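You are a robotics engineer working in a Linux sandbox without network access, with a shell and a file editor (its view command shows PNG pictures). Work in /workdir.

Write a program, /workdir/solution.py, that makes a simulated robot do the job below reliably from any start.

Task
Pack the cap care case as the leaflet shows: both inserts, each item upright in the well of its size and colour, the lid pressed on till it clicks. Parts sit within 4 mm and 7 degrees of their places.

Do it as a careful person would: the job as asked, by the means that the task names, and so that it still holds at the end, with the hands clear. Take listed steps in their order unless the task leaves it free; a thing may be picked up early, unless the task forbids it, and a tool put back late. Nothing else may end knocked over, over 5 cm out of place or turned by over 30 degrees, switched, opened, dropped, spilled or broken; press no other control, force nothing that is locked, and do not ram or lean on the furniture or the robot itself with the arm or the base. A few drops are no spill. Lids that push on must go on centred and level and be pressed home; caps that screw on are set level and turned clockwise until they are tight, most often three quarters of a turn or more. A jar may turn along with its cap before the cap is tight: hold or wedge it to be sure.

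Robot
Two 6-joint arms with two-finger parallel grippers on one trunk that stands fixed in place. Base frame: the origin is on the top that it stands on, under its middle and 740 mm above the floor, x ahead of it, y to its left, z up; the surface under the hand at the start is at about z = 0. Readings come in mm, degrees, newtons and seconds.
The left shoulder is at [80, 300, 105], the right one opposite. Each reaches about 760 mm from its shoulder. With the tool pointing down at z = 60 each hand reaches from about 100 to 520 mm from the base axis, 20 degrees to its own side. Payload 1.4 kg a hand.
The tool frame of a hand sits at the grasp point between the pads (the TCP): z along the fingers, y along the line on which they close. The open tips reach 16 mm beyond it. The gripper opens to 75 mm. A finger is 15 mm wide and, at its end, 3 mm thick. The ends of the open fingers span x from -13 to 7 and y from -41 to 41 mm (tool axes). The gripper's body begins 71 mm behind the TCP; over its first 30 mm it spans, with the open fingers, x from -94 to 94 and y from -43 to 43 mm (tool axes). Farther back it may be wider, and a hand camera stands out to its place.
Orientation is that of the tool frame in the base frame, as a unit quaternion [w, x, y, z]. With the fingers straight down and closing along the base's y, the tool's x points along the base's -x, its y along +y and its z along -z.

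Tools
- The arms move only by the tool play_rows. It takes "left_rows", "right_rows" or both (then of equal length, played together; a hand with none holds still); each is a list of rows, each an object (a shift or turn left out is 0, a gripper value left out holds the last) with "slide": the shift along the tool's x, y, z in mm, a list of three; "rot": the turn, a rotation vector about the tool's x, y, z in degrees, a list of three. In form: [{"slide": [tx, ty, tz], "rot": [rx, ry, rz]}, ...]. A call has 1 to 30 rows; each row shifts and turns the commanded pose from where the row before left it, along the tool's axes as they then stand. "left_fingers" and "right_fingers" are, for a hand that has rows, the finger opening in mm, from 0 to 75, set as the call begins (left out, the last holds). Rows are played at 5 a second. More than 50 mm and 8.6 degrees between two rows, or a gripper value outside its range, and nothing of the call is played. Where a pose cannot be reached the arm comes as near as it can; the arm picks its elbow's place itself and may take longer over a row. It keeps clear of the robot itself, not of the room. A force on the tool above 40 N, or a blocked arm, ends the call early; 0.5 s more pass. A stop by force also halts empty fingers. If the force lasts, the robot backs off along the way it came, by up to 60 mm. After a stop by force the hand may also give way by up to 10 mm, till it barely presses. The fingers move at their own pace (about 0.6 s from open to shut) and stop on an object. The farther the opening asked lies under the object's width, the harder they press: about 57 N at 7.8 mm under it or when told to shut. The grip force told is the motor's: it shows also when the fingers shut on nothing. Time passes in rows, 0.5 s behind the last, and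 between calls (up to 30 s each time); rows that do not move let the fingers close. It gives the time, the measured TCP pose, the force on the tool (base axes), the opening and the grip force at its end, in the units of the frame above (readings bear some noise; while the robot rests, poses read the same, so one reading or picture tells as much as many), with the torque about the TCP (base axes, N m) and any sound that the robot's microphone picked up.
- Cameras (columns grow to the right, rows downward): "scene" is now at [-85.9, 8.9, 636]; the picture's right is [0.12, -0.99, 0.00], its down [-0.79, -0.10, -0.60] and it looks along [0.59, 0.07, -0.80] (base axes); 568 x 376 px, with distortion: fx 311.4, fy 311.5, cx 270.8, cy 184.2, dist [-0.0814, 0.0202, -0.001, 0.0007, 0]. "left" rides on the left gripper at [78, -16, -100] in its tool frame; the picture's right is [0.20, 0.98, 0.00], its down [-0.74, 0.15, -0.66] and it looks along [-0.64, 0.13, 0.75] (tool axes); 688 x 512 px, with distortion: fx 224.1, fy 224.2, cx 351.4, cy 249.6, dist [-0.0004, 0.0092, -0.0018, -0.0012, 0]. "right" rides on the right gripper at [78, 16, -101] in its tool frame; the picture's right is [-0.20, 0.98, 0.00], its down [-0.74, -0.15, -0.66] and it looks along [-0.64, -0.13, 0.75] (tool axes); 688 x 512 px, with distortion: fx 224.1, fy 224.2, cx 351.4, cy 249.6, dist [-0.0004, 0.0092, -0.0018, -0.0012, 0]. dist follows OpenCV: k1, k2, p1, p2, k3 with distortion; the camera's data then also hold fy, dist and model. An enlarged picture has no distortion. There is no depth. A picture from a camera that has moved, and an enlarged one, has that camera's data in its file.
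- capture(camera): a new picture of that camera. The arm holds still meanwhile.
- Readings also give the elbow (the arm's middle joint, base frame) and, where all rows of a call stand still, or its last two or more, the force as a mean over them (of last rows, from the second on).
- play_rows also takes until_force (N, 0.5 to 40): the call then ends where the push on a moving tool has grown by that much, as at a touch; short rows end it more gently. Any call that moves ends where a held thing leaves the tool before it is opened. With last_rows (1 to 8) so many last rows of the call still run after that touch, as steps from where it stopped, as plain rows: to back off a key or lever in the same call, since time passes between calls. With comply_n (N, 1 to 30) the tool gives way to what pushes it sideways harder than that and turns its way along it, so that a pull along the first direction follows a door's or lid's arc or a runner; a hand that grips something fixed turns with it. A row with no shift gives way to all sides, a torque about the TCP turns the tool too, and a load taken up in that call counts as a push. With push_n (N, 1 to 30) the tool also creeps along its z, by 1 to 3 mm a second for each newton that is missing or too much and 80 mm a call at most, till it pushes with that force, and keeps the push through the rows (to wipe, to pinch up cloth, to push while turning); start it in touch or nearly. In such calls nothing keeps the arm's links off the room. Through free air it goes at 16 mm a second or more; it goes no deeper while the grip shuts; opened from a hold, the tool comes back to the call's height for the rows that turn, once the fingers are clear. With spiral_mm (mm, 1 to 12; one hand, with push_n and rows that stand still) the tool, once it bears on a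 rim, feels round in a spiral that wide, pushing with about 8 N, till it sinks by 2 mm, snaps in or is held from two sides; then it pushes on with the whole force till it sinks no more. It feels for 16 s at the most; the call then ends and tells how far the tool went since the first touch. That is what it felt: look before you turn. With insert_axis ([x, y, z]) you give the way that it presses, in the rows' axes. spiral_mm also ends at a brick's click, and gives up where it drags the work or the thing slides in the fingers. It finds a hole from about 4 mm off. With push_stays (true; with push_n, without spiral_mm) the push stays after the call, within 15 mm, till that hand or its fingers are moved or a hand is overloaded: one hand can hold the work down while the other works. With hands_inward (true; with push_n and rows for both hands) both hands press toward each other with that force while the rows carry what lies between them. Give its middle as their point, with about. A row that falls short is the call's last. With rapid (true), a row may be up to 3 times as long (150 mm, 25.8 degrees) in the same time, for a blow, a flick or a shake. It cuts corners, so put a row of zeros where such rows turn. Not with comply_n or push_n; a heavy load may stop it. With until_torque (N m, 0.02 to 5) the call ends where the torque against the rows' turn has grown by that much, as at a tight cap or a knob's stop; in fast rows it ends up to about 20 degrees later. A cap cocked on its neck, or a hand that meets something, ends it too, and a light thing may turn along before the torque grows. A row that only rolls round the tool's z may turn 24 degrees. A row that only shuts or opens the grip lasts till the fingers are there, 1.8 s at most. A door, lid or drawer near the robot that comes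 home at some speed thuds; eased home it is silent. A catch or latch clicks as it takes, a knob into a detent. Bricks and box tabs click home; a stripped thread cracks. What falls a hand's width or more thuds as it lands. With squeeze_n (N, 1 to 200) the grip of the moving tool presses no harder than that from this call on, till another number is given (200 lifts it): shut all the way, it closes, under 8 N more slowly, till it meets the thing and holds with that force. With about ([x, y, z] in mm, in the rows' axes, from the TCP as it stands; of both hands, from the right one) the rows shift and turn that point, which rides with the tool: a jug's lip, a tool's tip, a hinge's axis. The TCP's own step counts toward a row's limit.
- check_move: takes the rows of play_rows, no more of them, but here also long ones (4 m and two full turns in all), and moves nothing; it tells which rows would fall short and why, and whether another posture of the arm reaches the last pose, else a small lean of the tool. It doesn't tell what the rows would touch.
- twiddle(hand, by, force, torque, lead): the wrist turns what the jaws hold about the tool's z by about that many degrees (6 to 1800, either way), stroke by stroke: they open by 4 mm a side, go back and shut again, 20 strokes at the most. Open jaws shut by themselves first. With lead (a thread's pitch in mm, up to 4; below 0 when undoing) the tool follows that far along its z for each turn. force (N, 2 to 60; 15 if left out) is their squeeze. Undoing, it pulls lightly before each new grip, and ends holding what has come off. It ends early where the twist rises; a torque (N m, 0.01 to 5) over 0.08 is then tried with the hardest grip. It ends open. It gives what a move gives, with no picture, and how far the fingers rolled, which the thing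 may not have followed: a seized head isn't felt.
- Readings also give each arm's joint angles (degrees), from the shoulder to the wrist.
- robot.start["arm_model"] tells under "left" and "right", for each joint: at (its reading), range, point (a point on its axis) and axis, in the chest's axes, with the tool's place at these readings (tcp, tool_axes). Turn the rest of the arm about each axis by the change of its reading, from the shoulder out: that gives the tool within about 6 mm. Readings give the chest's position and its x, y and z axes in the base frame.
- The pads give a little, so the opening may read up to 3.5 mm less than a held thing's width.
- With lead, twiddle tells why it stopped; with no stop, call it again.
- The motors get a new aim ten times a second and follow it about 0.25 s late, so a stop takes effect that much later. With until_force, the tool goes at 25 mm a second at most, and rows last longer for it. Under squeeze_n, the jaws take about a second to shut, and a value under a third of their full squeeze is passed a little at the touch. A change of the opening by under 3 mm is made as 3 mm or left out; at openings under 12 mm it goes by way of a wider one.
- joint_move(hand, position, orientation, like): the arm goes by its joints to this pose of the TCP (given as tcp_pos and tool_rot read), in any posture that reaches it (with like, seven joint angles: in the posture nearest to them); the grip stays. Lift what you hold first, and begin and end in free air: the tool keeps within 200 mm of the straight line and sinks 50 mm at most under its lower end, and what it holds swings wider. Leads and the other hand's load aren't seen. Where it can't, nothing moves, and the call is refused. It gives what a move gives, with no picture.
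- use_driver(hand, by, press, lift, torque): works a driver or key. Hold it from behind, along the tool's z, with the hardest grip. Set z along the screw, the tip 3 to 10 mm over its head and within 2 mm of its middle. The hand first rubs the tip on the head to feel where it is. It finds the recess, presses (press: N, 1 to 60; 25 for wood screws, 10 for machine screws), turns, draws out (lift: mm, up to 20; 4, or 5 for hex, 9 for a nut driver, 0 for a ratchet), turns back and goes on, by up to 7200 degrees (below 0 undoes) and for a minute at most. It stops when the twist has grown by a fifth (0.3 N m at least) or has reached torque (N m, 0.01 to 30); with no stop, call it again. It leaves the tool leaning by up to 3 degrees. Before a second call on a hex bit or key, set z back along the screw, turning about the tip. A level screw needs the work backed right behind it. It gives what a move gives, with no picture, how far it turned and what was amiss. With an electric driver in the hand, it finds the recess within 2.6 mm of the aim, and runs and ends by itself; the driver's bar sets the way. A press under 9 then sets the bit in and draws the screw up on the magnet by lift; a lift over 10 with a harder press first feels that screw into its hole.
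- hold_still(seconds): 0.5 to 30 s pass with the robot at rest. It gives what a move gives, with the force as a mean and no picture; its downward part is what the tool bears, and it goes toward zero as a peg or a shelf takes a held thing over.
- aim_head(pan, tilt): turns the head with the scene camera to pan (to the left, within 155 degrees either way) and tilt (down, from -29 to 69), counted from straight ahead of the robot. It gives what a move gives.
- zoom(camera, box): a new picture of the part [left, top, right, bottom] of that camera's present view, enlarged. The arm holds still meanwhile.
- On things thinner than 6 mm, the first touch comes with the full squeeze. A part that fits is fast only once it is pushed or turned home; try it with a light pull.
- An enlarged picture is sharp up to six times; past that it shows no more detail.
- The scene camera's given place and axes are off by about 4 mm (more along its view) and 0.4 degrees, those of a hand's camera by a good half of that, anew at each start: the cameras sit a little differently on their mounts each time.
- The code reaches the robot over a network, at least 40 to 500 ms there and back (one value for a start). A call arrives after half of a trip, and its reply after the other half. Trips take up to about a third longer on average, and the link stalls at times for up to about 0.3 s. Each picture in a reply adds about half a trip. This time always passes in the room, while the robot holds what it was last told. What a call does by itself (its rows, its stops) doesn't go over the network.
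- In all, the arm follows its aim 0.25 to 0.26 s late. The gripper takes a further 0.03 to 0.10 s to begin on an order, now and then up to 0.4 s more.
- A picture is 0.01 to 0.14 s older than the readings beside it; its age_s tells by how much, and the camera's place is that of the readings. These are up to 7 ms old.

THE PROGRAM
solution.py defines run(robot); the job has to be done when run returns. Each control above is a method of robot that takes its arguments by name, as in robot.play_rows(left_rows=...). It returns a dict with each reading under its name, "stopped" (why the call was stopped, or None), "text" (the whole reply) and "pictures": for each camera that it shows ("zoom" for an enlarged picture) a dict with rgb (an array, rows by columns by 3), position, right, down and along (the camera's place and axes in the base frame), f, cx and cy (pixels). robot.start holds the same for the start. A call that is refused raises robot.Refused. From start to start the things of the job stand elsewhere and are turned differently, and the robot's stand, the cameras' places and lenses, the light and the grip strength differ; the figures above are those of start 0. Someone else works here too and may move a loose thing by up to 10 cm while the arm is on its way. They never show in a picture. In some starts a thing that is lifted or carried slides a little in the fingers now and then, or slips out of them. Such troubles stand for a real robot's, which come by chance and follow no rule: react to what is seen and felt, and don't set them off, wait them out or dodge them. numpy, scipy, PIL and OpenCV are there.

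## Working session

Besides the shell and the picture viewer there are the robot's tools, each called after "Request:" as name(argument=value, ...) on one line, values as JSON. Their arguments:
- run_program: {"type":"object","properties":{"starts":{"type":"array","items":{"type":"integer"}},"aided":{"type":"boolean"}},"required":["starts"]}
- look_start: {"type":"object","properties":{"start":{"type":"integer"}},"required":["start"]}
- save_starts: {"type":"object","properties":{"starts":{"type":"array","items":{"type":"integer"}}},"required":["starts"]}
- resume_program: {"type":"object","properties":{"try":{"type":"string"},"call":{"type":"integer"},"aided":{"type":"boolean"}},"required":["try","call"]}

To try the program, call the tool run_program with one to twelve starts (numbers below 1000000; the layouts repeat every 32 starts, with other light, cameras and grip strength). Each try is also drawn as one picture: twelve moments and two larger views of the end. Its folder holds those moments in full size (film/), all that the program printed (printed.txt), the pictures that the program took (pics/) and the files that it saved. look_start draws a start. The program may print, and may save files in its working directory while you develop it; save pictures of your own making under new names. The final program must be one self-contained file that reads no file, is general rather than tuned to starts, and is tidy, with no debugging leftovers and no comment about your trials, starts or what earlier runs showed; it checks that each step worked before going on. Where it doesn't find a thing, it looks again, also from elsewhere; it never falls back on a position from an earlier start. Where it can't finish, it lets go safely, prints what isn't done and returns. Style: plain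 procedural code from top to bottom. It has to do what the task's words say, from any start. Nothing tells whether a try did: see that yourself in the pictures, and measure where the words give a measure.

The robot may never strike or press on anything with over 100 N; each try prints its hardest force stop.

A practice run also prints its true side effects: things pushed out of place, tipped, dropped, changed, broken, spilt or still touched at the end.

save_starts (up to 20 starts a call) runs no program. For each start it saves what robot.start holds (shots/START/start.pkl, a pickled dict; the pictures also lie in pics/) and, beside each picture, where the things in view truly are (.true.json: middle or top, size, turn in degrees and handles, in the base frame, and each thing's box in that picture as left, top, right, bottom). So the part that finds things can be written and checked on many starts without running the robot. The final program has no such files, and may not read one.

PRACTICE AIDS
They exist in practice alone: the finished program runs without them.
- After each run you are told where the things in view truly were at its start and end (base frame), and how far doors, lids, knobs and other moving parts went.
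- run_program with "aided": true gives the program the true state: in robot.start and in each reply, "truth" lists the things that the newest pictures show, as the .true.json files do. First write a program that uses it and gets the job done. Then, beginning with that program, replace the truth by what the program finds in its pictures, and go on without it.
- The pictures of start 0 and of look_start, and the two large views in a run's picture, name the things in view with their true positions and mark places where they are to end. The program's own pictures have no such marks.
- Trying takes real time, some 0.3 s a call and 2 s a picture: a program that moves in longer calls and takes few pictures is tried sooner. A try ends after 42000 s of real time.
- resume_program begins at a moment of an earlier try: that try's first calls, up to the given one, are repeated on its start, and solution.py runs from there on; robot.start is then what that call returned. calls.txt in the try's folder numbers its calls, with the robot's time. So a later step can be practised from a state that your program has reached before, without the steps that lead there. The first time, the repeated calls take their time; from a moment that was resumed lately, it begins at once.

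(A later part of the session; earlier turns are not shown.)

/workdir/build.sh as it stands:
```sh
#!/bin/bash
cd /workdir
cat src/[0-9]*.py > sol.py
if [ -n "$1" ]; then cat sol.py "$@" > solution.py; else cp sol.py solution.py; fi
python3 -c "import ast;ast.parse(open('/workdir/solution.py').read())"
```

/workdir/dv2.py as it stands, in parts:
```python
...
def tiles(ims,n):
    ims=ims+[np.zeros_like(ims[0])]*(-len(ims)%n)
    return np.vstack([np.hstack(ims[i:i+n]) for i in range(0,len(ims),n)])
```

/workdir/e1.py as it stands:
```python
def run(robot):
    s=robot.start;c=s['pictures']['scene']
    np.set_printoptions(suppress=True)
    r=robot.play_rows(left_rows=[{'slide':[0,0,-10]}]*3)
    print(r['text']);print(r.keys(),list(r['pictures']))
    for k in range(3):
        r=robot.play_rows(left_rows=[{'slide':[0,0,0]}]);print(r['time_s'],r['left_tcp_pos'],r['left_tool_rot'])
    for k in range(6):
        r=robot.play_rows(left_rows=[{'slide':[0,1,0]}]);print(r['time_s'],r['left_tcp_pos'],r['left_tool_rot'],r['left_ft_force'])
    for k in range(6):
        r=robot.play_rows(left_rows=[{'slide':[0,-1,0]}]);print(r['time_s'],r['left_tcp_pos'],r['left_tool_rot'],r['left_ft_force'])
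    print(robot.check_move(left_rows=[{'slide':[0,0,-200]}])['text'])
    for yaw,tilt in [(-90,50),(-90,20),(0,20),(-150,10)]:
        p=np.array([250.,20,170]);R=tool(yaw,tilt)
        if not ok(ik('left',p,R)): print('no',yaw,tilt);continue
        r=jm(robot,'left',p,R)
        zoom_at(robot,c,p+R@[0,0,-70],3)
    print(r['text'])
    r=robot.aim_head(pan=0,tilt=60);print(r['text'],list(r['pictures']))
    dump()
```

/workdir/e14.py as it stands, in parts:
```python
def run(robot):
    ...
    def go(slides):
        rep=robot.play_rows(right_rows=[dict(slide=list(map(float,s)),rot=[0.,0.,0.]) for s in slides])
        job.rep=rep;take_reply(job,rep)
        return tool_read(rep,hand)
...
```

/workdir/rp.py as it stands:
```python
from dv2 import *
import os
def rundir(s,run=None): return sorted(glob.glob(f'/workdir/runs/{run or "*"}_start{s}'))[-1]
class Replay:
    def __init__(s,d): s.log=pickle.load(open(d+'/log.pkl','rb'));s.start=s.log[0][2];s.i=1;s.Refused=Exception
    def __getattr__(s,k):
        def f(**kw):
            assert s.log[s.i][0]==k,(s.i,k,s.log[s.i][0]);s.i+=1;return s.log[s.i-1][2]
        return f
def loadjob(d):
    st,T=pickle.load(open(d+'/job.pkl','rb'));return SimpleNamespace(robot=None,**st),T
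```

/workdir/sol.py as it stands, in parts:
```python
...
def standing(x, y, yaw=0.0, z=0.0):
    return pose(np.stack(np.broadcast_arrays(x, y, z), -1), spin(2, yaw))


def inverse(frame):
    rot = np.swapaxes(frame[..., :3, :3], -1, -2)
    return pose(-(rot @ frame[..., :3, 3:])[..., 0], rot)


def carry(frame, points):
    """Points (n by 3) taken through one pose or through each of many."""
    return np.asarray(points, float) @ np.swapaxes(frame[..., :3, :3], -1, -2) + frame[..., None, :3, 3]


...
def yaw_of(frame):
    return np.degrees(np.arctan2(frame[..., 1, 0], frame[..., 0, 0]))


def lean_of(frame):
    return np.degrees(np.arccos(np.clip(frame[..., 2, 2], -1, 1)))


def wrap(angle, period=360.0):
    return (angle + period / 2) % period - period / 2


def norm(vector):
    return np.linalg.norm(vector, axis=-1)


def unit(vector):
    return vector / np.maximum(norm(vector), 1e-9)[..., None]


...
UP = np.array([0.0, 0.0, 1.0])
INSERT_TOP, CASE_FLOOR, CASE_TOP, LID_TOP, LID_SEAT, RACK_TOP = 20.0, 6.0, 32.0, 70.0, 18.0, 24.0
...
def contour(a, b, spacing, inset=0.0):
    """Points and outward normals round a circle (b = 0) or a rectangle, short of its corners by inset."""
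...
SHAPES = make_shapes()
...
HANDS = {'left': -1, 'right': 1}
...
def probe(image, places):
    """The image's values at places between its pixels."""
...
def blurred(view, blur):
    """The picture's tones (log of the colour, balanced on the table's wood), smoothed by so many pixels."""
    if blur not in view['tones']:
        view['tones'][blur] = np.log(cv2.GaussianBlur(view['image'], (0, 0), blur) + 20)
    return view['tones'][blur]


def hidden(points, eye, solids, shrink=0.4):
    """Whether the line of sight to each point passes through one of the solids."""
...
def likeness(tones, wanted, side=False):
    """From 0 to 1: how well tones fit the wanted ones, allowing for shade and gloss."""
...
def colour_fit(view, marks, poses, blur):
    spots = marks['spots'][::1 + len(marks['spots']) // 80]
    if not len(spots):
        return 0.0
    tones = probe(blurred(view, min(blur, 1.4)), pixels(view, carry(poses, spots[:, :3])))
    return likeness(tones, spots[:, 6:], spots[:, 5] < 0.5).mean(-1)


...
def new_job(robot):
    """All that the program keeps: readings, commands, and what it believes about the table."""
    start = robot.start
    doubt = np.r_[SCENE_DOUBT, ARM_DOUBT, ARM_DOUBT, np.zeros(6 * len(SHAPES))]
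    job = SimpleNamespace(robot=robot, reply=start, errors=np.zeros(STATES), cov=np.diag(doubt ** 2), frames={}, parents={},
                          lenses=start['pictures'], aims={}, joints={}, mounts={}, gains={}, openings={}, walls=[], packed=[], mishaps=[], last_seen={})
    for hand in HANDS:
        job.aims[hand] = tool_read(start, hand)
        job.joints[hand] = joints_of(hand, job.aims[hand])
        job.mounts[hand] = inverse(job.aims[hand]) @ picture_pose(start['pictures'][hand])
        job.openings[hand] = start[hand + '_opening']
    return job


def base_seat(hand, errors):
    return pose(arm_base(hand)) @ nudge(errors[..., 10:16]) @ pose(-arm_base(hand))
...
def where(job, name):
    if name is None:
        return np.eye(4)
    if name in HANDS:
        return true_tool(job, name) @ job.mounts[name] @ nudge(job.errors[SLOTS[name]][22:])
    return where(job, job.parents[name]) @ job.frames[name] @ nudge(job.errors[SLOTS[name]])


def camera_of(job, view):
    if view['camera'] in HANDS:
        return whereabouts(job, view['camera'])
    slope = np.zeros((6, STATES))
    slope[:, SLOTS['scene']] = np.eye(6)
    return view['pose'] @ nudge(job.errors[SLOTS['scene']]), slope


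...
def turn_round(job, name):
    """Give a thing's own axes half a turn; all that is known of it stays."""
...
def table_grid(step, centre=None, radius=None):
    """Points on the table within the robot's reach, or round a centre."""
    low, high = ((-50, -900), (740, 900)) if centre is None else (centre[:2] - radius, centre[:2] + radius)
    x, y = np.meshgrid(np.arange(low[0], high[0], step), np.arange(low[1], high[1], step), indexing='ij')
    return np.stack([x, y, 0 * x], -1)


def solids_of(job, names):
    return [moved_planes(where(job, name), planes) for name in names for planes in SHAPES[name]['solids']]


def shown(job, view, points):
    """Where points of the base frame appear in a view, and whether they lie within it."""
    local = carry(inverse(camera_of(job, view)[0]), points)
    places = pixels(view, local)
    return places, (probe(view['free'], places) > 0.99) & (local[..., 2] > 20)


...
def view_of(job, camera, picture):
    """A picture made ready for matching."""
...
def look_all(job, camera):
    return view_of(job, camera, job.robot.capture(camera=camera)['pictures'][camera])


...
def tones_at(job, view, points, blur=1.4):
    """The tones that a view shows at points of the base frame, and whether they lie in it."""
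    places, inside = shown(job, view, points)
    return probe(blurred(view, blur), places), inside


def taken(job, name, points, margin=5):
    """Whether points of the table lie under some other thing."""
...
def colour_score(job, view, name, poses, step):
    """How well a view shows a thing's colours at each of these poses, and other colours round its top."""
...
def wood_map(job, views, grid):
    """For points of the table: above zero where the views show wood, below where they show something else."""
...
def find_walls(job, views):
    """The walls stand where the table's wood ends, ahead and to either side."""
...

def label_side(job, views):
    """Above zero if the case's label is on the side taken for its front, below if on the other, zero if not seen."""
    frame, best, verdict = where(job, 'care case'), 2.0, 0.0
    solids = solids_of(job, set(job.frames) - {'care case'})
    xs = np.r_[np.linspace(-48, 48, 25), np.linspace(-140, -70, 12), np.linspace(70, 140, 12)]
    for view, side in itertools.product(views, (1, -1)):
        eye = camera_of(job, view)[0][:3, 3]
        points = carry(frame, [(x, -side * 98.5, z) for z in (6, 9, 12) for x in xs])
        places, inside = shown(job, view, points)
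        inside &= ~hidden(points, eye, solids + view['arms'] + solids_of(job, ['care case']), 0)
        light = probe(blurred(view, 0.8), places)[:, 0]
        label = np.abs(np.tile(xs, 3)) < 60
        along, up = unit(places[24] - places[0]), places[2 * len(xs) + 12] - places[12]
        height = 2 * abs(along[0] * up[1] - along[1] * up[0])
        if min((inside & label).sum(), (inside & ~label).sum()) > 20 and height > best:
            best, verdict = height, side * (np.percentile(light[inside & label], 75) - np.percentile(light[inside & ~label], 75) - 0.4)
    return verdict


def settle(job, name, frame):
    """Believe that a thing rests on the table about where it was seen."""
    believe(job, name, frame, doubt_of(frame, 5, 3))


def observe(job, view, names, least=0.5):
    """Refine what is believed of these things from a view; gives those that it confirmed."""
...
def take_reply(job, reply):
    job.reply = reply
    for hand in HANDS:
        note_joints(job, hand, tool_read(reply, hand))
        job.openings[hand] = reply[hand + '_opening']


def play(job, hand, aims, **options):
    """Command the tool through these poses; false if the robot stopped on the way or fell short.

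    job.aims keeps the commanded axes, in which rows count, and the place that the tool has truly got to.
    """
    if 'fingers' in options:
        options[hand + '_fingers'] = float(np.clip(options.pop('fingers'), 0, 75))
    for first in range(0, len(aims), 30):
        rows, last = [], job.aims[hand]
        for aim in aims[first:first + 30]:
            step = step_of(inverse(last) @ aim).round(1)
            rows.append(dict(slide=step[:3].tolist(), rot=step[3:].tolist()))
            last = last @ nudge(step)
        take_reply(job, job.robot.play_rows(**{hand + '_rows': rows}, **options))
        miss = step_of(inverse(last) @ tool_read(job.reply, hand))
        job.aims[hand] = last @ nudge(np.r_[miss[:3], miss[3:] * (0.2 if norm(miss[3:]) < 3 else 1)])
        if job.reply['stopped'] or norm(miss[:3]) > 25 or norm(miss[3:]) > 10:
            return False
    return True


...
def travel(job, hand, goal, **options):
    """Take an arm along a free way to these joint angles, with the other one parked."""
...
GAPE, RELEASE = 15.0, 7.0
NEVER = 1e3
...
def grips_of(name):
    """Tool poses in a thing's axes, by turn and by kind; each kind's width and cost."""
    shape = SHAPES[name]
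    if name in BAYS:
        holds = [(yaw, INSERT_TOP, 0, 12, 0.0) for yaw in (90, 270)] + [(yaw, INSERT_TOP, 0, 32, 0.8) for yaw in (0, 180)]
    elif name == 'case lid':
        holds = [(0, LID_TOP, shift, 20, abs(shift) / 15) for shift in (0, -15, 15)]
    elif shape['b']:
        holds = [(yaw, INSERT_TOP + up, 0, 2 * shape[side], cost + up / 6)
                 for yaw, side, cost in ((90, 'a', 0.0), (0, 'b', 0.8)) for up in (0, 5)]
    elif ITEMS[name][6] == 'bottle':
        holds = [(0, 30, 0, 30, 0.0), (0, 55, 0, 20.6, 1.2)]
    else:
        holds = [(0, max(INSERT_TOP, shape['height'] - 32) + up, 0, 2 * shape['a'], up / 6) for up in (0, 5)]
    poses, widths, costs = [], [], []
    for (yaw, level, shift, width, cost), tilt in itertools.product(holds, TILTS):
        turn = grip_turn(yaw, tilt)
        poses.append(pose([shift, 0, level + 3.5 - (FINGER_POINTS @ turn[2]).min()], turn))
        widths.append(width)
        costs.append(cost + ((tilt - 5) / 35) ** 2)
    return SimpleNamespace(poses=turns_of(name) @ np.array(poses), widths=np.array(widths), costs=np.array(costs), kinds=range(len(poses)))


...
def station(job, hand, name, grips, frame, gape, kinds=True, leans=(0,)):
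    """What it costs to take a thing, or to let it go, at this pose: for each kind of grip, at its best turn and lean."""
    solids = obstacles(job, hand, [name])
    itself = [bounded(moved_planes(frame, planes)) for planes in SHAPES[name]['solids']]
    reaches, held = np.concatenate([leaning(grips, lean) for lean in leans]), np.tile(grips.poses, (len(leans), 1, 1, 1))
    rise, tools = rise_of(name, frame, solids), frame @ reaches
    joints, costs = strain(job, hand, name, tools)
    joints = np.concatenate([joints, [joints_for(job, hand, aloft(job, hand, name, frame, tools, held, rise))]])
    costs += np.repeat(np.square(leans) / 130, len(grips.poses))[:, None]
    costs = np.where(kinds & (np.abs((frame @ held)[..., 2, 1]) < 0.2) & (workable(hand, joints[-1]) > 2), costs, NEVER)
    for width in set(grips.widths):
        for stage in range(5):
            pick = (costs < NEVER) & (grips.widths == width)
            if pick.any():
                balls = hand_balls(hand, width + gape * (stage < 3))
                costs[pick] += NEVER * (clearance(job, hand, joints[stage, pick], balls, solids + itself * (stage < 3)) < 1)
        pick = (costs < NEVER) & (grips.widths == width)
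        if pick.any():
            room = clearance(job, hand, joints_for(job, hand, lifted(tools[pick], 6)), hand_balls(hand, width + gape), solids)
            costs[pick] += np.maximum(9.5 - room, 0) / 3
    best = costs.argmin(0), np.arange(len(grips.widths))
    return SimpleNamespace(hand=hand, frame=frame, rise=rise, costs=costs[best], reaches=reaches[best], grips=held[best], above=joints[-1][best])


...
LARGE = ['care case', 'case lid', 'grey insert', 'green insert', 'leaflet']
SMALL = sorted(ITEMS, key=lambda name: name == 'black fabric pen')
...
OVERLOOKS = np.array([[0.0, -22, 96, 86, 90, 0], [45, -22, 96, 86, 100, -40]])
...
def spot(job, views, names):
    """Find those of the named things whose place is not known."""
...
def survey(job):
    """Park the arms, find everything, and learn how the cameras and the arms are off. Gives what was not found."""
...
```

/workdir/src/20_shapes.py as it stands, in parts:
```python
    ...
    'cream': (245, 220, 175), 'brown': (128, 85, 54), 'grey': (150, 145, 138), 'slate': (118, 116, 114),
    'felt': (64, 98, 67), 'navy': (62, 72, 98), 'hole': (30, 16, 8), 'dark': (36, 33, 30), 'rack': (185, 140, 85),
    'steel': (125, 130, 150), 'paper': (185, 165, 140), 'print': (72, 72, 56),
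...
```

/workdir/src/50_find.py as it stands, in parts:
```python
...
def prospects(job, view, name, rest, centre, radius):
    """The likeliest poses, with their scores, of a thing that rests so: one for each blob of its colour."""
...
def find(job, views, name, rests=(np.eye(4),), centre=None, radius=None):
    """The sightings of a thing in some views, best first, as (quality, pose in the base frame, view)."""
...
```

```bash
cd /workdir; head -40 runs/029_start33/notes.txt | cut -c1-200; cat dv2.py | head -40
```

```text
[33] snap
[33] PLAN green insert right 29 tilt 31 lean 8 w 32 cost 3.0 care case [74.5  0.   6. ] 1s ([538.0, -347.0, 21.0], -85.0, 0) [ 536.3 -346.5    0.1]
[35]   check right green insert 0.85/1.0 [ 0.  0. -0. -0. -0. -0.]
[36]   glide err [ 0.7 -0.2 -0.2 -0.2 -0.3 -0.2]
[37]   check right green insert 0.85/0.9 [ 0.  0. -0. -0. -0. -0.]
[38]   glide err [ 0.7 -0.8 -0.6  0.  -0.3  0.1]
[40]   glide err [ 5.5 -3.2  8.9  1.2  0.2 -0.9]
[41]   check right green insert 0.85/0.8 [ 1.1 -4.3 -1.6 -7.4  0.2 -0. ]
[41] TAKE FAILED 33.0 ([532.0, -348.0, 42.0], -85.0, 1) [ 0.6 -0.3 -3.  -6.4 -0.2  3.8]
[41] PLAN green insert right held tilt 31 lean 0 w 34 cost 1.0 None [130.  60.   0.] 4s ([532.0, -348.0, 42.0], -85.0, 1) [ 530.2 -348.2   22. ]
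[43]   check right green insert 0.84/0.8 [-0.1  0.1 -0.   0.1  0.  -0. ]
[44]   glide to 8 [ 0.4 -0.9 29.4 -0.3  0.4  0.1] -> [ 1.1 -1.1  6.5 -0.2  0.  -0.3] [-0.3, -0.3, -0.9]
[45]   check right green insert 0.83/0.8 [-0.   0.  -0.   0.1  0.  -0. ]
[46]   glide to -4 [ 1.4 -1.   6.7 -0.2 -0.1 -0.3] -> [ 1.5  0.9  4.6  0.4 -0.1  0.2] [-1.0, 1.7, 2.4]
[47]   glide to -1 [ 1.5  0.9  4.6  0.4 -0.1  0.2] -> [-0.5  0.7  5.2  1.  -0.4  0.6] [-1.2, 2.6, 10.1]
[48]   glide to -1 [-0.5  0.7  5.2  1.  -0.4  0.6] -> [ 0.9  0.5  3.3 -0.1 -0.5  0.4] [-1.1, -0.4, 9.7]
[50]   glide err [10.  -0.7 17.4  1.1  0.3  0.5]
[51]   check right green insert 0.82/0.8 [-0.2 -2.5  0.   0.   0.   1.3]
[51] put ([136.0, 56.0, 21.0], 1.0, 0) [129.8  57.5   0. ]
[51] PLAN green insert left 15 tilt 8 lean 0 w 12 cost 0.1 care case [74.5  0.   6. ] 1s ([136.0, 56.0, 21.0], 1.0, 0) [129.8  57.5   0. ]
[55]   check left green insert 0.85/0.8 [ 0.5  0.2  0.   0.   0.  -0. ]
[56]   glide err [ 3.4 -1.9  0.1 -0.1  0.2  0.1]
[57]   check left green insert 0.84/0.8 [-0.1  0.   0.   0.   0.  -0. ]
[58]   glide err [ 0.6 -1.6 -0.4  0.2 -0.1 -0.2]
[60]   glide err [ 2.4 -0.7  4.2  0.2  0.7 -0. ]
[61]   check left green insert 0.82/0.8 [-3.3  0.9  0.  -0.1  0.2  0.1]
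[61] take 11.6 ([132.0, 58.0, 38.0], 2.0, 1) [-0.1  0.2  0.5 -0.2 -0.   0.1]
[63]   check left green insert 0.84/0.8 [-0. -0.  0. -0. -0.  0.]
[63]   check left care case 0.85/0.2 [-0.  0. -0. -0.  0. -0.]
[64]   glide to 31 [-2.   0.4 46.9 -0.1  0.  -0.1] -> [ 0.7 -0.7 32.3 -0.2  0.1  0.1] [0.2, 0.1, -0.9]
[65]   check left green insert 0.85/0.8 [ 0. -0. -0. -0. -0.  0.]
[65]   check left care case 0.82/0.2 [-0.  0.  0.  0. -0.  0.]
[66]   glide to 31 [ 1.4 -1.3 33.  -0.2  0.   0. ] -> [ 0.8 -0.3 30.3 -0.1  0.  -0. ] [1.1, 0.5, -0.3]
[67]   check left green insert 0.85/0.8 [-0. -0.  0. -0. -0.  0.]
[67]   check left care case 0.83/0.2 [-0.  0.  0. -0. -0.  0.]
[68]   glide to 31 [ 1.7 -0.7 30.7 -0.1  0.   0. ] -> [-0.7 -0.1 30.4  0.2  0.   0.2] [0.0, 0.2, 0.0]
[69]   check left green insert 0.86/0.8 [-0. -0. -0.  0. -0.  0.]
[69]   check left care case 0.81/0.2 [ 0.  0.  0. -0. -0.  0.]
[70]   glide to 19 [-0.3 -0.4 30.9  0.2  0.1  0.1] -> [-0.1  1.8 18.3  0.2  0.1  0.1] [0.8, -0.5, -0.6]
[71]   glide to -1 [-0.1  1.8 18.3  0.2  0.1  0.1] -> [-0.1  1.5  1.8  0.6  0.   0. ] [0.3, 0.6, 3.3]
from dv import load,gain,save,grid
import sol,pickle,glob,sys,time
from sol import *
np.set_printoptions(precision=2,suppress=True,linewidth=170)
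def rawview(c,gains=None):
    v={k:c[k] for k in ('f','fy','cx','cy','dist') if k in c}
    v['rgb']=c['rgb'];v['pose']=pose(c['position'],np.array([c['right'],c['down'],c['along']]).T)
    if gains is None: gains=wood_gain(c['rgb'])
    v['image']=(c['rgb']*gains).astype(np.float32);v['smooth']=cv2.GaussianBlur(v['image'],(0,0),.7);v['tones']={}
    v['free']=np.zeros(c['rgb'].shape[:2],np.float32);v['free'][3:-3,3:-3]=1
    return v
def wood_gain(rgb):
    t=np.log(cv2.resize(rgb,None,fx=.25,fy=.25,interpolation=cv2.INTER_AREA).reshape(-1,3)+5.)
    warm=t[:,0]-t[:,2];k=(warm>.3)&(warm<1.1)&(np.abs(t[:,0]-t[:,1]-.38*warm)<.15)
    return np.array(COLOURS['wood'])/(np.exp(np.median(t[k],0))-5)
def tpose(t): return standing(t['centre'][0],t['centre'][1],t['yaw'],t['foot_top_z'][0])
def overlay(v,fits,s=2,box=None):
    im=cv2.resize(gain(v['rgb']),None,fx=s,fy=s,interpolation=cv2.INTER_CUBIC)
    for f in fits:
        if f is None: continue
        u=pixels(v,carry(f['seen'],f['marks']['points']));w=f['weight']/max(f['weight'].max(),1e-9)
        for p,k in zip(u,w): cv2.circle(im,tuple(int(x) for x in np.round(((p+.5)*s-.5)*8)),7,(0,255,255) if k>.15 else (255,0,255),-1,cv2.LINE_AA,3)
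    if box is not None: im=cv2.getRectSubPix(im,(int(box[2]),int(box[3])),(float(box[0]*s),float(box[1]*s)))
    return im
def tiles(ims,n):
    ims=ims+[np.zeros_like(ims[0])]*(-len(ims)%n)
    return np.vstack([np.hstack(ims[i:i+n]) for i in range(0,len(ims),n)])
```

View /workdir/start0/pics/000_scene.png

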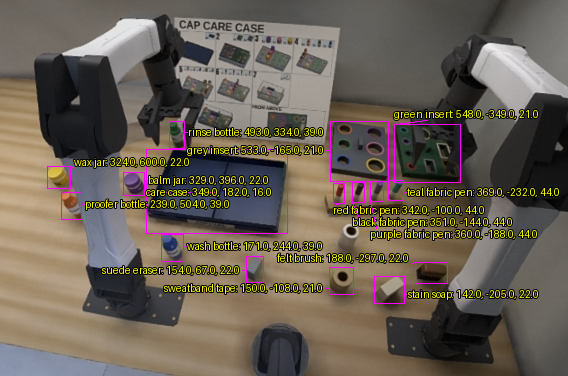

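```bash
cd /workdir; python3 - <<'E'
import re
def sub(f,a,b):
    s=open(f).read();assert a in s,(f,a);open(f,'w').write(s.replace(a,b))
s=open('src/50_find.py').read()
i=s.index('def label_side');j=s.index('def settle')
s=s[:i]+'''def label_side(job, view):
    """How many pixels high a view shows a long side of the case, and above zero if its label then is at its front."""
    frame, eye = where(job, 'care case'), camera_of(job, view)[0][:3, 3]
    side = -np.sign(carry(inverse(frame), [eye])[0, 1])
    xs = np.r_[np.linspace(-48, 48, 25), np.linspace(-140, -70, 12), np.linspace(70, 140, 12)]
    points = carry(frame, [(x, -side * 99.5, z) for z in (6, 9, 12) for x in xs])
    places, inside = shown(job, view, points)
    inside &= ~hidden(points, eye, solids_of(job, job.frames) + view['arms'], 0)
    light, label = probe(blurred(view, 0.8), places)[:, 0], np.abs(np.tile(xs, 3)) < 60
    if min((inside & label).sum(), (inside & ~label).sum()) < 20:
        return 0.0, 0.0
    along, up = unit(places[24] - places[0]), places[2 * len(xs) + 12] - places[12]
    return (2 * abs(along[0] * up[1] - along[1] * up[0]),
            side * (np.percentile(light[inside & label], 75) - np.percentile(light[inside & ~label], 75) - 0.4))


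'''+s[j:]
open('src/50_find.py','w').write(s)
sub('src/70_survey.py','''    for hand in HANDS:
        for joints in OVERLOOKS:
            if travel(job, hand, joints):
                views.append(look_all(job, hand))
                if observe(job, views[-1], SMALL + LARGE[:4], 0.58):
                    spot(job, views[-1:], LARGE + SMALL)
    if 'care case' in job.frames and label_side(job, views) < 0:
        turn_round(job, 'care case')
''','''    if 'care case' not in job.frames:
        return ['care case']
    labels = [label_side(job, view) for view in views]
    for hand, joints in itertools.product(HANDS, OVERLOOKS):
        if travel(job, hand, joints):
            view = look_all(job, hand)
            if observe(job, view, SMALL + LARGE[:4], 0.58):
                spot(job, [view], LARGE + SMALL)
                labels.append(label_side(job, view))
    if max(labels)[1] < 0:
        turn_round(job, 'care case')
''')
sub('src/40_vision.py','''    return likeness(tones, spots[:, 6:], spots[:, 5] < 0.5).mean(-1)''','''    return (likeness(tones, spots[:, 6:], spots[:, 5] < 0.5).sum(-1) + 0.5) / (len(spots) + 1)''')
sub('src/40_vision.py','''    if not len(spots):
        return 0.0
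''','''    if not len(spots):
        return 0.5
''')
sub('src/65_plan.py','''(yaw, INSERT_TOP, 0, 32, 0.8)''','''(yaw, INSERT_TOP, 0, 32, 1.5)''')
sub('src/65_plan.py','''    costs += np.repeat(np.square(leans) / 130, len(grips.poses))[:, None]
''','''    costs += np.repeat(np.square(leans) / 130, len(grips.poses))[:, None] * np.where(grips.widths > 25, 10 * NEVER, 1)
    costs += (gape == RELEASE) * (np.maximum(150 - lean_of(held), 0) / 10) ** 2
''')
E
./build.sh; cat > t1.py <<'E'
from rp import *
import sol
for s in map(int,sys.argv[1:]):
    d=rundir(s,'01[567]');R=Replay(d);T=loadjob(d)[1]
    L=[];o=sol.label_side
    def ls(job,v):
        r=o(job,v);L.append((v['camera'][0],round(r[0],1),round(r[1],2)));return r
    sol.label_side=ls
    class P:
        start=R.start;Refused=Exception;i=1
        def __getattr__(s_,k):
            def f(**kw):
                if k=='play_rows':
                    i=R.i
                    while i<len(R.log) and R.log[i][0]=='play_rows' :
                        i+=1
                        if len(R.log[i-1][1].get('left_rows',R.log[i-1][1].get('right_rows')))<30: break
                    if len(kw.get('left_rows',kw.get('right_rows')))==30 or i==R.i: return s_.last
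                    R.i=i;s_.last=R.log[i-1][2];return s_.last
                return getattr(R,k)(**kw)
            return f
    p=P();p.last=R.start
    job=new_job(p)
    try: m=survey(job)
    except Exception as e: m=repr(e)
    sol.label_side=o
    print(s,m,'yaw err',round(wrap(yaw_of(where(job,'care case'))-T['care case']['yaw'])),sorted([l for l in L if l[1]],key=lambda l:-l[1])[:4],flush=True)
E
export OMP_NUM_THREADS=1; (python3 t1.py $(seq 32 47) > /tmp/a.txt 2>&1 &) ; timeout 560 python3 t1.py $(seq 48 63) > /tmp/b.txt 2>&1; sleep 5; cat /tmp/a.txt /tmp/b.txt | sed 's/np.float64//g; s/np.float32//g' | cut -c1-150
```

```text
32 [] yaw err 0 [('s', (6.1), (-0.34)), ('s', (5.8), (-0.32)), ('l', (5.6), (-0.21)), ('s', (5.2), (-0.38))]
48 [] yaw err 0 [('s', (6.1), (-0.5)), ('s', (5.9), (-0.38)), ('s', (5.2), (-0.47)), ('s', (4.8), (-0.45))]
Traceback (most recent call last):
  File "/workdir/t1.py", line 27, in <module>
    print(s,m,'yaw err',round(wrap(yaw_of(where(job,'care case'))-T['care case']['yaw'])),sorted([l for l in L if l[1]],key=lambda l:-l[1])[:4],flush=
                                          ~~~~~^^^^^^^^^^^^^^^^^
  File "/workdir/sol.py", line 774, in where
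    return where(job, job.parents[name]) @ job.frames[name] @ nudge(job.errors[SLOTS[name]])
                      ~~~~~~~~~~~^^^^^^
KeyError: 'care case'
```

```bash
cd /workdir; pkill -f t1.py; cat > t1.py <<'E'
from rp import *
for s in map(int,sys.argv[1:]):
    d=rundir(s,'01[567]');R=Replay(d);job,T=loadjob(d);L=[]
    if abs(wrap(yaw_of(where(job,'care case'))-T['care case']['yaw']))>90: turn_round(job,'care case')
    for k,kw,r in R.log[1:]:
        if 'left_tcp_pos' in r: take_reply(job,r)
        if k in('zoom','capture'):
            c=kw['camera'];v=view_of(job,c,r['pictures'].get('zoom') or r['pictures'][c]);h,x=label_side(job,v)
            if h: L.append(f'{c[0]}{h:.1f}:{x:.2f}')
    print(s,round(T['care case']['yaw']),' '.join(sorted(L,key=lambda l:-float(l[1:].split(':')[0]))[:5]),flush=True)
E
export OMP_NUM_THREADS=1; (python3 t1.py $(seq 32 47) > /tmp/a.txt 2>&1 &) ; timeout 560 python3 t1.py $(seq 48 63) > /tmp/b.txt 2>&1; sleep 8; cat /tmp/a.txt /tmp/b.txt | cut -c1-150
```

```text
32 -91 s6.1:0.33 s5.8:0.25 l5.6:0.20 s5.2:0.34 s4.7:0.30
33 -90 s5.8:0.36 s5.7:0.28 s4.9:0.34 s4.6:0.38 s4.6:0.27
34 -92 s6.2:0.59 r5.7:1.06 s5.1:0.45 s5.1:0.43 s4.9:1.09
35 -90 s5.9:0.31 s5.6:0.30 r5.3:0.25 s5.1:0.18 s4.6:0.35
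36 -90 s6.0:0.42 s5.8:0.41 s5.1:0.37 s4.7:0.42 s4.7:0.38
37 -97 s5.8:0.34 s4.9:0.30 s4.8:0.28 l2.1:-0.05 s2.0:-0.13
38 -89 l6.2:0.40 s6.1:0.40 s5.2:0.38 s4.8:0.46 s4.8:0.36
39 -90 s4.6:0.25 s4.5:0.20 s4.2:0.27 s3.8:0.16 s1.9:-0.19
40 -89 s6.3:0.37 r6.1:0.29 s5.9:0.32 s5.3:0.38 s4.8:0.32
41 -84 s5.4:0.42 s5.3:0.36 s4.8:0.48 s4.4:0.38 s2.3:-0.04
42 103 s6.8:0.38 s5.7:0.40 l5.4:0.52 s5.2:0.37 s5.2:0.37
43 -88 s6.8:0.37 r6.8:0.21 s6.0:0.40 s5.5:0.34 s5.5:0.32
44 93 s5.5:0.51 r5.3:0.46 s5.0:0.46 s5.0:0.52 s4.3:0.49
45 1 s2.1:0.44 s2.1:0.44 s1.3:0.41 s1.1:0.41 s1.1:0.36
46 -99 s6.8:0.34 s6.2:0.33 s5.7:0.23 r5.5:0.04 s5.1:0.30
47 -90 s6.5:0.29 s6.2:0.36 r6.2:0.20 s5.5:0.29 s5.0:0.24
48 -90 s6.1:0.45 s5.9:0.32 s5.2:0.45 s4.8:0.37 s4.8:0.35
49 -90 s6.0:0.40 s5.8:0.38 s5.2:0.26 s4.7:0.45 s4.7:0.35
50 -94 s5.6:0.33 s5.5:0.29 s5.1:0.28 s4.9:0.35 s4.5:0.30
51 157 r5.1:0.35 l2.8:-0.21 l2.5:-0.28 s1.8:0.41 s1.4:0.40
52 -92 s5.9:0.33 s5.6:0.35 s5.2:0.34 s5.1:0.33 s5.1:0.39
53 -85 r5.9:0.23 s5.6:0.39 s4.9:0.40 s4.9:0.43 s4.6:0.44
54 -91 s5.7:0.26 s5.6:0.50 s4.9:0.03 s4.6:0.59 s4.6:0.15
55 8 r6.7:0.24 l6.3:0.53 l4.3:0.36 r4.1:0.05
56 -91 s5.6:0.35 s5.1:0.51 s5.1:0.39 s4.8:0.33 s4.8:0.31
57 -89 s6.0:0.42 s5.4:0.46 s5.4:0.42 r5.2:0.26 s5.0:0.39
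58 -90 s6.1:0.40 s5.9:0.39 s5.2:0.35 s4.8:0.37 s4.8:0.28
59 -85 s5.7:0.42 s5.7:0.43 s4.9:0.43 s4.6:0.36 s2.0:-0.06
60 -90 s6.0:0.42 s5.9:0.42 l5.7:0.25 s5.2:0.36 s4.8:0.37
61 -77 s4.4:0.24 s4.2:0.24 s3.8:0.19 s3.4:0.18 s2.0:-0.16
62 81 l6.9:0.42 s6.4:0.39 s5.2:0.30 s4.9:0.36 s4.9:0.34
63 44 l4.7:0.40 s2.8:0.44 s2.5:0.44 s2.5:0.45 s2.2:0.37
```

```bash
cd /workdir; python3 - <<'E'
def sub(f,a,b):
    s=open(f).read();assert a in s,(f,a);open(f,'w').write(s.replace(a,b))
sub('src/50_find.py','''    """How many pixels high a view shows a long side of the case, and above zero if its label then is at its front."""''','''    """A view's vote on whether the case's label is at the side taken for its front; the better it shows a side, the louder."""''')
sub('src/50_find.py','''        return 0.0, 0.0
    along, up = unit(places[24] - places[0]), places[2 * len(xs) + 12] - places[12]
    return (2 * abs(along[0] * up[1] - along[1] * up[0]),
            side * (np.percentile(light[inside & label], 75) - np.percentile(light[inside & ~label], 75) - 0.4))
''','''        return 0.0
    along, up = unit(places[24] - places[0]), places[2 * len(xs) + 12] - places[12]
    contrast = np.percentile(light[inside & label], 75) - np.percentile(light[inside & ~label], 75)
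    return side * (along[0] * up[1] - along[1] * up[0]) ** 2 * np.clip(contrast - 0.25, -0.25, 0.25)
''')
sub('src/70_survey.py','labels = [label_side(job, view) for view in views]','votes = sum(label_side(job, view) for view in views)')
sub('src/70_survey.py','labels.append(label_side(job, view))','votes += label_side(job, view)')
sub('src/70_survey.py','max(labels)[1] < 0','votes < 0')
E
./build.sh; cat > t2.py <<'E'
from rp import *
d=rundir(52,'01[567]');R=Replay(d);job,T=loadjob(d);V=[]
print(T.get('lint refill'));print([(w[:,3]).round() for w in job.walls]);print(where(job,'green insert')[:3,3],yaw_of(where(job,'green insert')))
for i,(k,kw,r) in enumerate(R.log[1:]):
    if 'left_tcp_pos' in r: take_reply(job,r)
    if k in('zoom','capture'):
        c=kw['camera'];v=view_of(job,c,r['pictures'].get('zoom') or r['pictures'][c])
        P=prospects(job,v,'lint refill',np.eye(4),None,None)
        F=find(job,[v],'lint refill')
        print(i+1,c,[(round(p[0],2),p[1][:2,3].round()) for p in sorted(P,key=lambda p:-p[0])[:2]],[(round(f[0],2),f[1][:2,3].round(),round(f[4]['support'],2),round(f[4]['colour'],2),round(f[4]['share'],2)) for f in F[:1]])
E
OMP_NUM_THREADS=1 python3 t2.py | sed 's/np.float64//g; s/np.float32//g; s/array//g' | cut -c1-200
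```

```text
None
[([1500., 1500., 1000., -740., 1500.,   50.]), ([1500., -740., 1000.,  500., 1500.,   50.]), ([1500., 1500., 1000.,  500., -995.,   50.])]
[ 497.29 -638.85    0.07] -89.53598275632847
5 scene [((0.51), ([118., 639.])), ((0.43), ([130., 627.]))] [((0.21), ([116., 639.]), (0.32), 0.43, 0.91)]
6 scene [((0.38), ([130., 363.])), ((0.27), ([127., 288.]))] [((0.19), ([-44., 396.]), (0.34), 0.44, 0.44)]
8 scene [((0.33), ([124., 369.])), ((0.32), ([502., -90.]))] [((0.22), ([205., 173.]), (0.51), 0.18, 0.78)]
9 scene [((0.35), ([ 187., -150.])), ((0.34), ([190., -63.]))] [((0.16), ([ 191., -146.]), (0.3), 0.29, 0.91)]
10 scene [((0.39), ([115., 642.])), ((0.35), ([ 517., -399.]))] [((0.25), ([ 517., -403.]), (0.44), 0.34, 0.91)]
12 scene [((0.41), ([ 364., -381.])), ((0.38), ([ 364., -417.]))] [((0.18), ([ 361., -440.]), (0.31), 0.33, 0.75)]
13 scene [((0.36), ([ 184., -276.])), ((0.35), ([190., -60.]))] [((0.15), ([ 192., -111.]), (0.29), 0.27, 1.0)]
14 scene [((0.48), ([ 100., -540.])), ((0.44), ([  79., -540.]))] [((0.24), ([ 101., -537.]), (0.39), 0.39, 1.0)]
16 scene [((0.46), ([ 400., -408.])), ((0.45), ([ 100., -543.]))] [((0.22), ([ 403., -409.]), (0.39), 0.32, 0.81)]
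17 scene [((0.43), ([ 187., -117.])), ((0.39), ([ 181., -297.]))] [((0.17), ([ 181., -196.]), (0.3), 0.33, 1.0)]
20 scene [((0.46), ([109., 645.])), ((0.41), ([127., 630.]))] [((0.19), ([121., 900.]), (0.42), 0.22, 1.0)]
21 scene [((0.3), ([112., 162.])), ((0.29), ([133., 291.]))] [((0.23), ([ 62., 277.]), (0.75), 0.32, 0.14)]
23 scene [((0.48), ([109., 645.])), ((0.35), ([130., 627.]))] [((0.21), ([111., 641.]), (0.36), 0.34, 1.0)]
24 scene [((0.32), ([127., 291.])), ((0.26), ([178., 165.]))] [((0.29), ([-9., 32.]), (0.62), 0.5, 0.26)]
26 scene [((0.33), ([127., 297.])), ((0.26), ([358.,  24.]))] [((0.13), ([361.,  19.]), (0.28), 0.23, 1.0)]
27 scene [((0.35), ([190., -45.])), ((0.35), ([ 190., -162.]))] [((0.16), ([194., -75.]), (0.3), 0.29, 1.0)]
28 scene [((0.34), ([ 517., -399.])), ((0.32), ([115., 642.]))] [((0.29), ([ 517., -402.]), (0.49), 0.35, 0.9)]
32 scene [((0.44), ([  97., -543.])), ((0.42), ([  67., -543.]))] [((0.19), ([  72., -539.]), (0.34), 0.32, 1.0)]
33 scene [((0.3), ([ 130., -291.])), ((0.26), ([ 112., -429.]))] [((0.17), ([  24., -262.]), (0.34), 0.25, 0.73)]
35 scene [((0.44), ([ 361., -429.])), ((0.44), ([ 100., -540.]))] [((0.23), ([ 403., -408.]), (0.44), 0.28, 1.0)]
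36 scene [((0.42), ([190., -51.])), ((0.39), ([ 181., -297.]))] [((0.18), ([ 183., -158.]), (0.32), 0.31, 1.0)]
38 scene [((0.4), ([ 364., -381.])), ((0.38), ([ 364., -399.]))] [((0.19), ([ 517., -407.]), (0.4), 0.23, 0.88)]
39 scene [((0.36), ([190., -51.])), ((0.34), ([190., -75.]))] [((0.17), ([ 185., -146.]), (0.31), 0.3, 1.0)]
40 scene [((0.48), ([ 100., -540.])), ((0.42), ([  76., -540.]))] [((0.22), ([ 101., -537.]), (0.35), 0.38, 1.0)]
43 scene [((0.43), ([ 364., -381.])), ((0.37), ([ 184., -258.]))] [((0.15), ([ 187., -294.]), (0.28), 0.29, 1.0)]
45 scene [] []
47 scene [((0.42), ([ 361., -495.])), ((0.42), ([ 364., -435.]))] [((0.17), ([ 520., -411.]), (0.37), 0.2, 0.88)]
49 scene [((1.04), ([ 349., -678.])), ((0.33), ([ 358., -651.]))] [((0.69), ([ 349., -680.]), (0.78), 0.79, 1.0)]
51 left [((0.43), ([517., 207.])), ((0.38), ([502., 213.]))] [((0.39), ([519., 475.]), (0.49), 0.92, 0.43)]
53 left [((0.41), ([562., -21.])), ((0.41), ([559., -18.]))] [((0.24), ([571., -58.]), (0.69), 0.34, 0.19)]
56 right [((0.44), ([ 394., -480.])), ((0.43), ([ 355., -489.]))] [((0.28), ([ 513., -205.]), (0.44), 0.7, 0.36)]
58 right [((0.45), ([550.,  12.])), ((0.32), ([559.,  39.]))] [((0.37), ([551.,  18.]), (0.58), 0.87, 0.29)]
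```

```bash
cd /workdir; cat > t2.py <<'E'
from rp import *
d=rundir(52,'01[567]');R=Replay(d);job,T=loadjob(d);V=[]
p=np.array([[349.,-680,60]]);ims=[]
for i,(k,kw,r) in enumerate(R.log[1:]):
    if 'left_tcp_pos' in r: take_reply(job,r)
    if k in('zoom','capture'):
        c=kw['camera'];v=view_of(job,c,r['pictures'].get('zoom') or r['pictures'][c])
        pl,ins=shown(job,v,p)
        if ins[0]:
            eye=camera_of(job,v)[0][:3,3]
            print(i+1,c,pl,[j for j,s in enumerate(v['arms']) if hidden(p,eye,[s],3)[0]],hidden(p,eye,job.walls,3),taken(job,'lint refill',p),colour_score(job,v,'lint refill',standing(349,-680)[None],3),job.joints['right'])
            ims.append(cv2.resize(cv2.getRectSubPix(v['rgb'],(120,120),tuple(map(float,pl[0]))),None,fx=2,fy=2))
cv2.imwrite('pics/m.png',tiles(ims,5)[...,::-1])
E
OMP_NUM_THREADS=1 python3 t2.py | cut -c1-200
```

```text
14 scene [[414.22 100.92]] [] [False] [False] [0.41] [  0.08 -35.1   80.08  20.11  89.94  -0.25]
16 scene [[155.93  91.86]] [] [False] [False] [0.76] [  0.08 -35.1   80.08  20.11  89.94  -0.25]
35 scene [[264.5   82.52]] [14] [False] [False] [0.69] [ 0.31 14.85 39.61 80.26 90.03  0.05]
40 scene [[423.08 103.94]] [14] [False] [False] [0.02] [ 0.33 14.85 39.61 80.26 90.04  0.07]
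49 scene [[511.94 213.9 ]] [] [False] [False] [1.01] [ -0.31 -35.06  79.78  20.37  89.66   0.23]
53 left [[282.85 336.81]] [] [False] [False] [0.5] [ -0.31 -35.04  79.7   20.44  89.66   0.23]
56 right [[122.5  212.21]] [] [False] [False] [0.6] [  0.12 -22.28  96.13  85.68  90.05  -0.1 ]
```

View /workdir/pics/m.png

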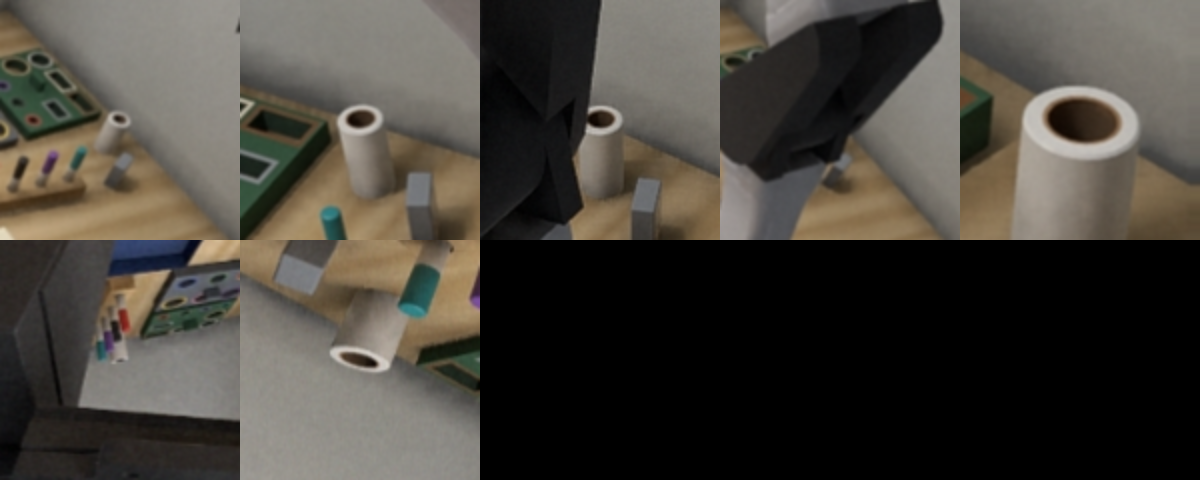

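```bash
cd /workdir; cat > t2.py <<'E'
from rp import *
out={n:[] for n in('lint refill','sweatband tape')}
for s in range(32,64,2):
  d=rundir(s,'01[567]');R=Replay(d);job,T=loadjob(d)
  if s==52: settle(job,'lint refill',standing(349,-680))
  for i,(k,kw,r) in enumerate(R.log[1:20]):
    if 'left_tcp_pos' in r: take_reply(job,r)
    if k in('zoom',):
        c=kw['camera'];v=view_of(job,c,r['pictures'].get('zoom') or r['pictures'][c])
        for n in out:
            p=carry(where(job,n),contour(4,0,3)[0]+SHAPES[n]['height']*UP);t,ins=tones_at(job,v,p)
            if ins.all() and not hidden(p,camera_of(job,v)[0][:3,3],v['arms']).any(): out[n].append(np.exp(t.mean(0))-20)
for n in out:
    a=np.array(out[n]);a=a[np.argsort(a[:,0])];print(n,len(a));print(a[np.linspace(0,len(a)-1,8).astype(int)].round().tolist())
E
OMP_NUM_THREADS=1 python3 t2.py | cut -c1-300
```

```text
lint refill 36
[[21.0, 9.0, 4.0], [24.0, 10.0, 3.0], [26.0, 14.0, 7.0], [27.0, 14.0, 6.0], [30.0, 16.0, 7.0], [36.0, 22.0, 12.0], [40.0, 24.0, 14.0], [59.0, 40.0, 26.0]]
sweatband tape 42
[[15.0, 5.0, 1.0], [19.0, 7.0, 2.0], [24.0, 13.0, 7.0], [30.0, 15.0, 6.0], [31.0, 16.0, 6.0], [33.0, 18.0, 8.0], [36.0, 19.0, 8.0], [41.0, 24.0, 13.0]]
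```

```bash
cd /workdir; sed -i "s/'hole': (30, 16, 8)/'hole': (40, 23, 11)/" src/20_shapes.py; ./build.sh; cat > t2.py <<'E'
from rp import *
for s in map(int,sys.argv[1:]):
  d=rundir(s,'01[567]');R=Replay(d);old,T=loadjob(d);job=new_job(R);V=[];t=time.time()
  for i,(k,kw,r) in enumerate(R.log[1:]):
    if 'left_tcp_pos' in r: take_reply(job,r)
    if k in('zoom','capture'): c=kw['camera'];V.append(view_of(job,c,r['pictures'].get('zoom') or r['pictures'][c]))
    if len(V)==10: break
  spot(job,V,LARGE);find_walls(job,V);spot(job,V,SMALL)
  print(s,f'{time.time()-t:.0f}s',[n for n in LARGE+SMALL if n not in job.frames],[(n,norm(where(job,n)[:3,3]-where(old,n)[:3,3]).round()) for n in job.frames if n in old.frames and norm(where(job,n)[:3,3]-where(old,n)[:3,3])>14],[-job.walls[0][3,3],job.walls[1][1,3],-job.walls[2][4,3]],flush=True)
E
export OMP_NUM_THREADS=1; (python3 t2.py $(seq 32 47) > /tmp/a.txt 2>&1 &) ; timeout 560 python3 t2.py $(seq 48 63) > /tmp/b.txt 2>&1; sleep 8; cat /tmp/a.txt /tmp/b.txt | sed 's/np.float64//g; s/np.float32//g; s/array//g'| cut -c1-150
```

```text
32 15s [] [] [(740.0), (-440.0), (995.0)]
33 15s [] [] [(750.0), (-445.0), (995.0)]
34 13s [] [] [(755.0), (-650.0), (995.0)]
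35 16s [] [] [(725.0), (-735.0), (995.0)]
36 15s [] [] [(745.0), (-440.0), (995.0)]
37 15s [] [] [(750.0), (-540.0), (995.0)]
38 15s [] [] [(740.0), (-440.0), (995.0)]
39 15s [] [] [(645.0), (-445.0), (995.0)]
40 17s [] [('felt brush', (17.0))] [(760.0), (-740.0), (995.0)]
41 15s [] [] [(745.0), (-440.0), (995.0)]
42 16s [] [] [(745.0), (-440.0), (995.0)]
43 17s ['sweatband tape'] [] [(735.0), (-740.0), (995.0)]
44 15s [] [] [(740.0), (-840.0), (995.0)]
45 14s [] [] [(730.0), (-745.0), (995.0)]
46 14s [] [] [(740.0), (-750.0), (995.0)]
47 15s [] [] [(745.0), (-745.0), (995.0)]
48 14s [] [] [(750.0), (-445.0), (995.0)]
49 15s [] [] [(740.0), (-745.0), (995.0)]
50 15s ['paste jar'] [] [(740.0), (-435.0), (995.0)]
51 14s [] [] [(730.0), (-540.0), (995.0)]
52 14s [] [] [(750.0), (-740.0), (995.0)]
53 16s ['felt brush'] [] [(755.0), (-850.0), (995.0)]
54 15s [] [] [(745.0), (-740.0), (995.0)]
55 14s [] [] [(745.0), (-535.0), (995.0)]
56 15s ['sweatband tape'] [] [(745.0), (-835.0), (995.0)]
57 16s ['suede eraser'] [] [(735.0), (-835.0), (995.0)]
58 14s [] [] [(745.0), (-740.0), (995.0)]
59 15s [] [] [(690.0), (-490.0), (995.0)]
60 15s [] [] [(750.0), (-440.0), (995.0)]
61 15s [] [] [(740.0), (-740.0), (995.0)]
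62 14s [] [] [(750.0), (-445.0), (995.0)]
63 13s [] [] [(745.0), (-545.0), (995.0)]
```

```bash
cd /workdir; cat > t2.py <<'E'
from rp import *
ims=[]
for s in range(32,64):
  d=rundir(s,'01[567]');job,T=loadjob(d)
  if -job.walls[0][3,3]<720:
    R=Replay(d);V=[];b=-job.walls[0][3,3]
    for i,(k,kw,r) in enumerate(R.log[1:]):
      if 'left_tcp_pos' in r: take_reply(job,r)
      if k in('zoom','capture') and kw['camera']=='scene': c=kw['camera'];V.append(view_of(job,c,r['pictures'].get('zoom') or r['pictures'][c]))
    job.walls=[];g=table_grid(5,np.zeros(3),1000)[200:];sc=wood_map(job,V,g);ims.append(np.uint8(127+127*sc[::-1,::-1]));print(s,b)
cv2.imwrite('pics/m.png',tiles(ims,2))
E
OMP_NUM_THREADS=1 python3 t2.py
```

```text
34 540.0
39 640.0
59 690.0
```

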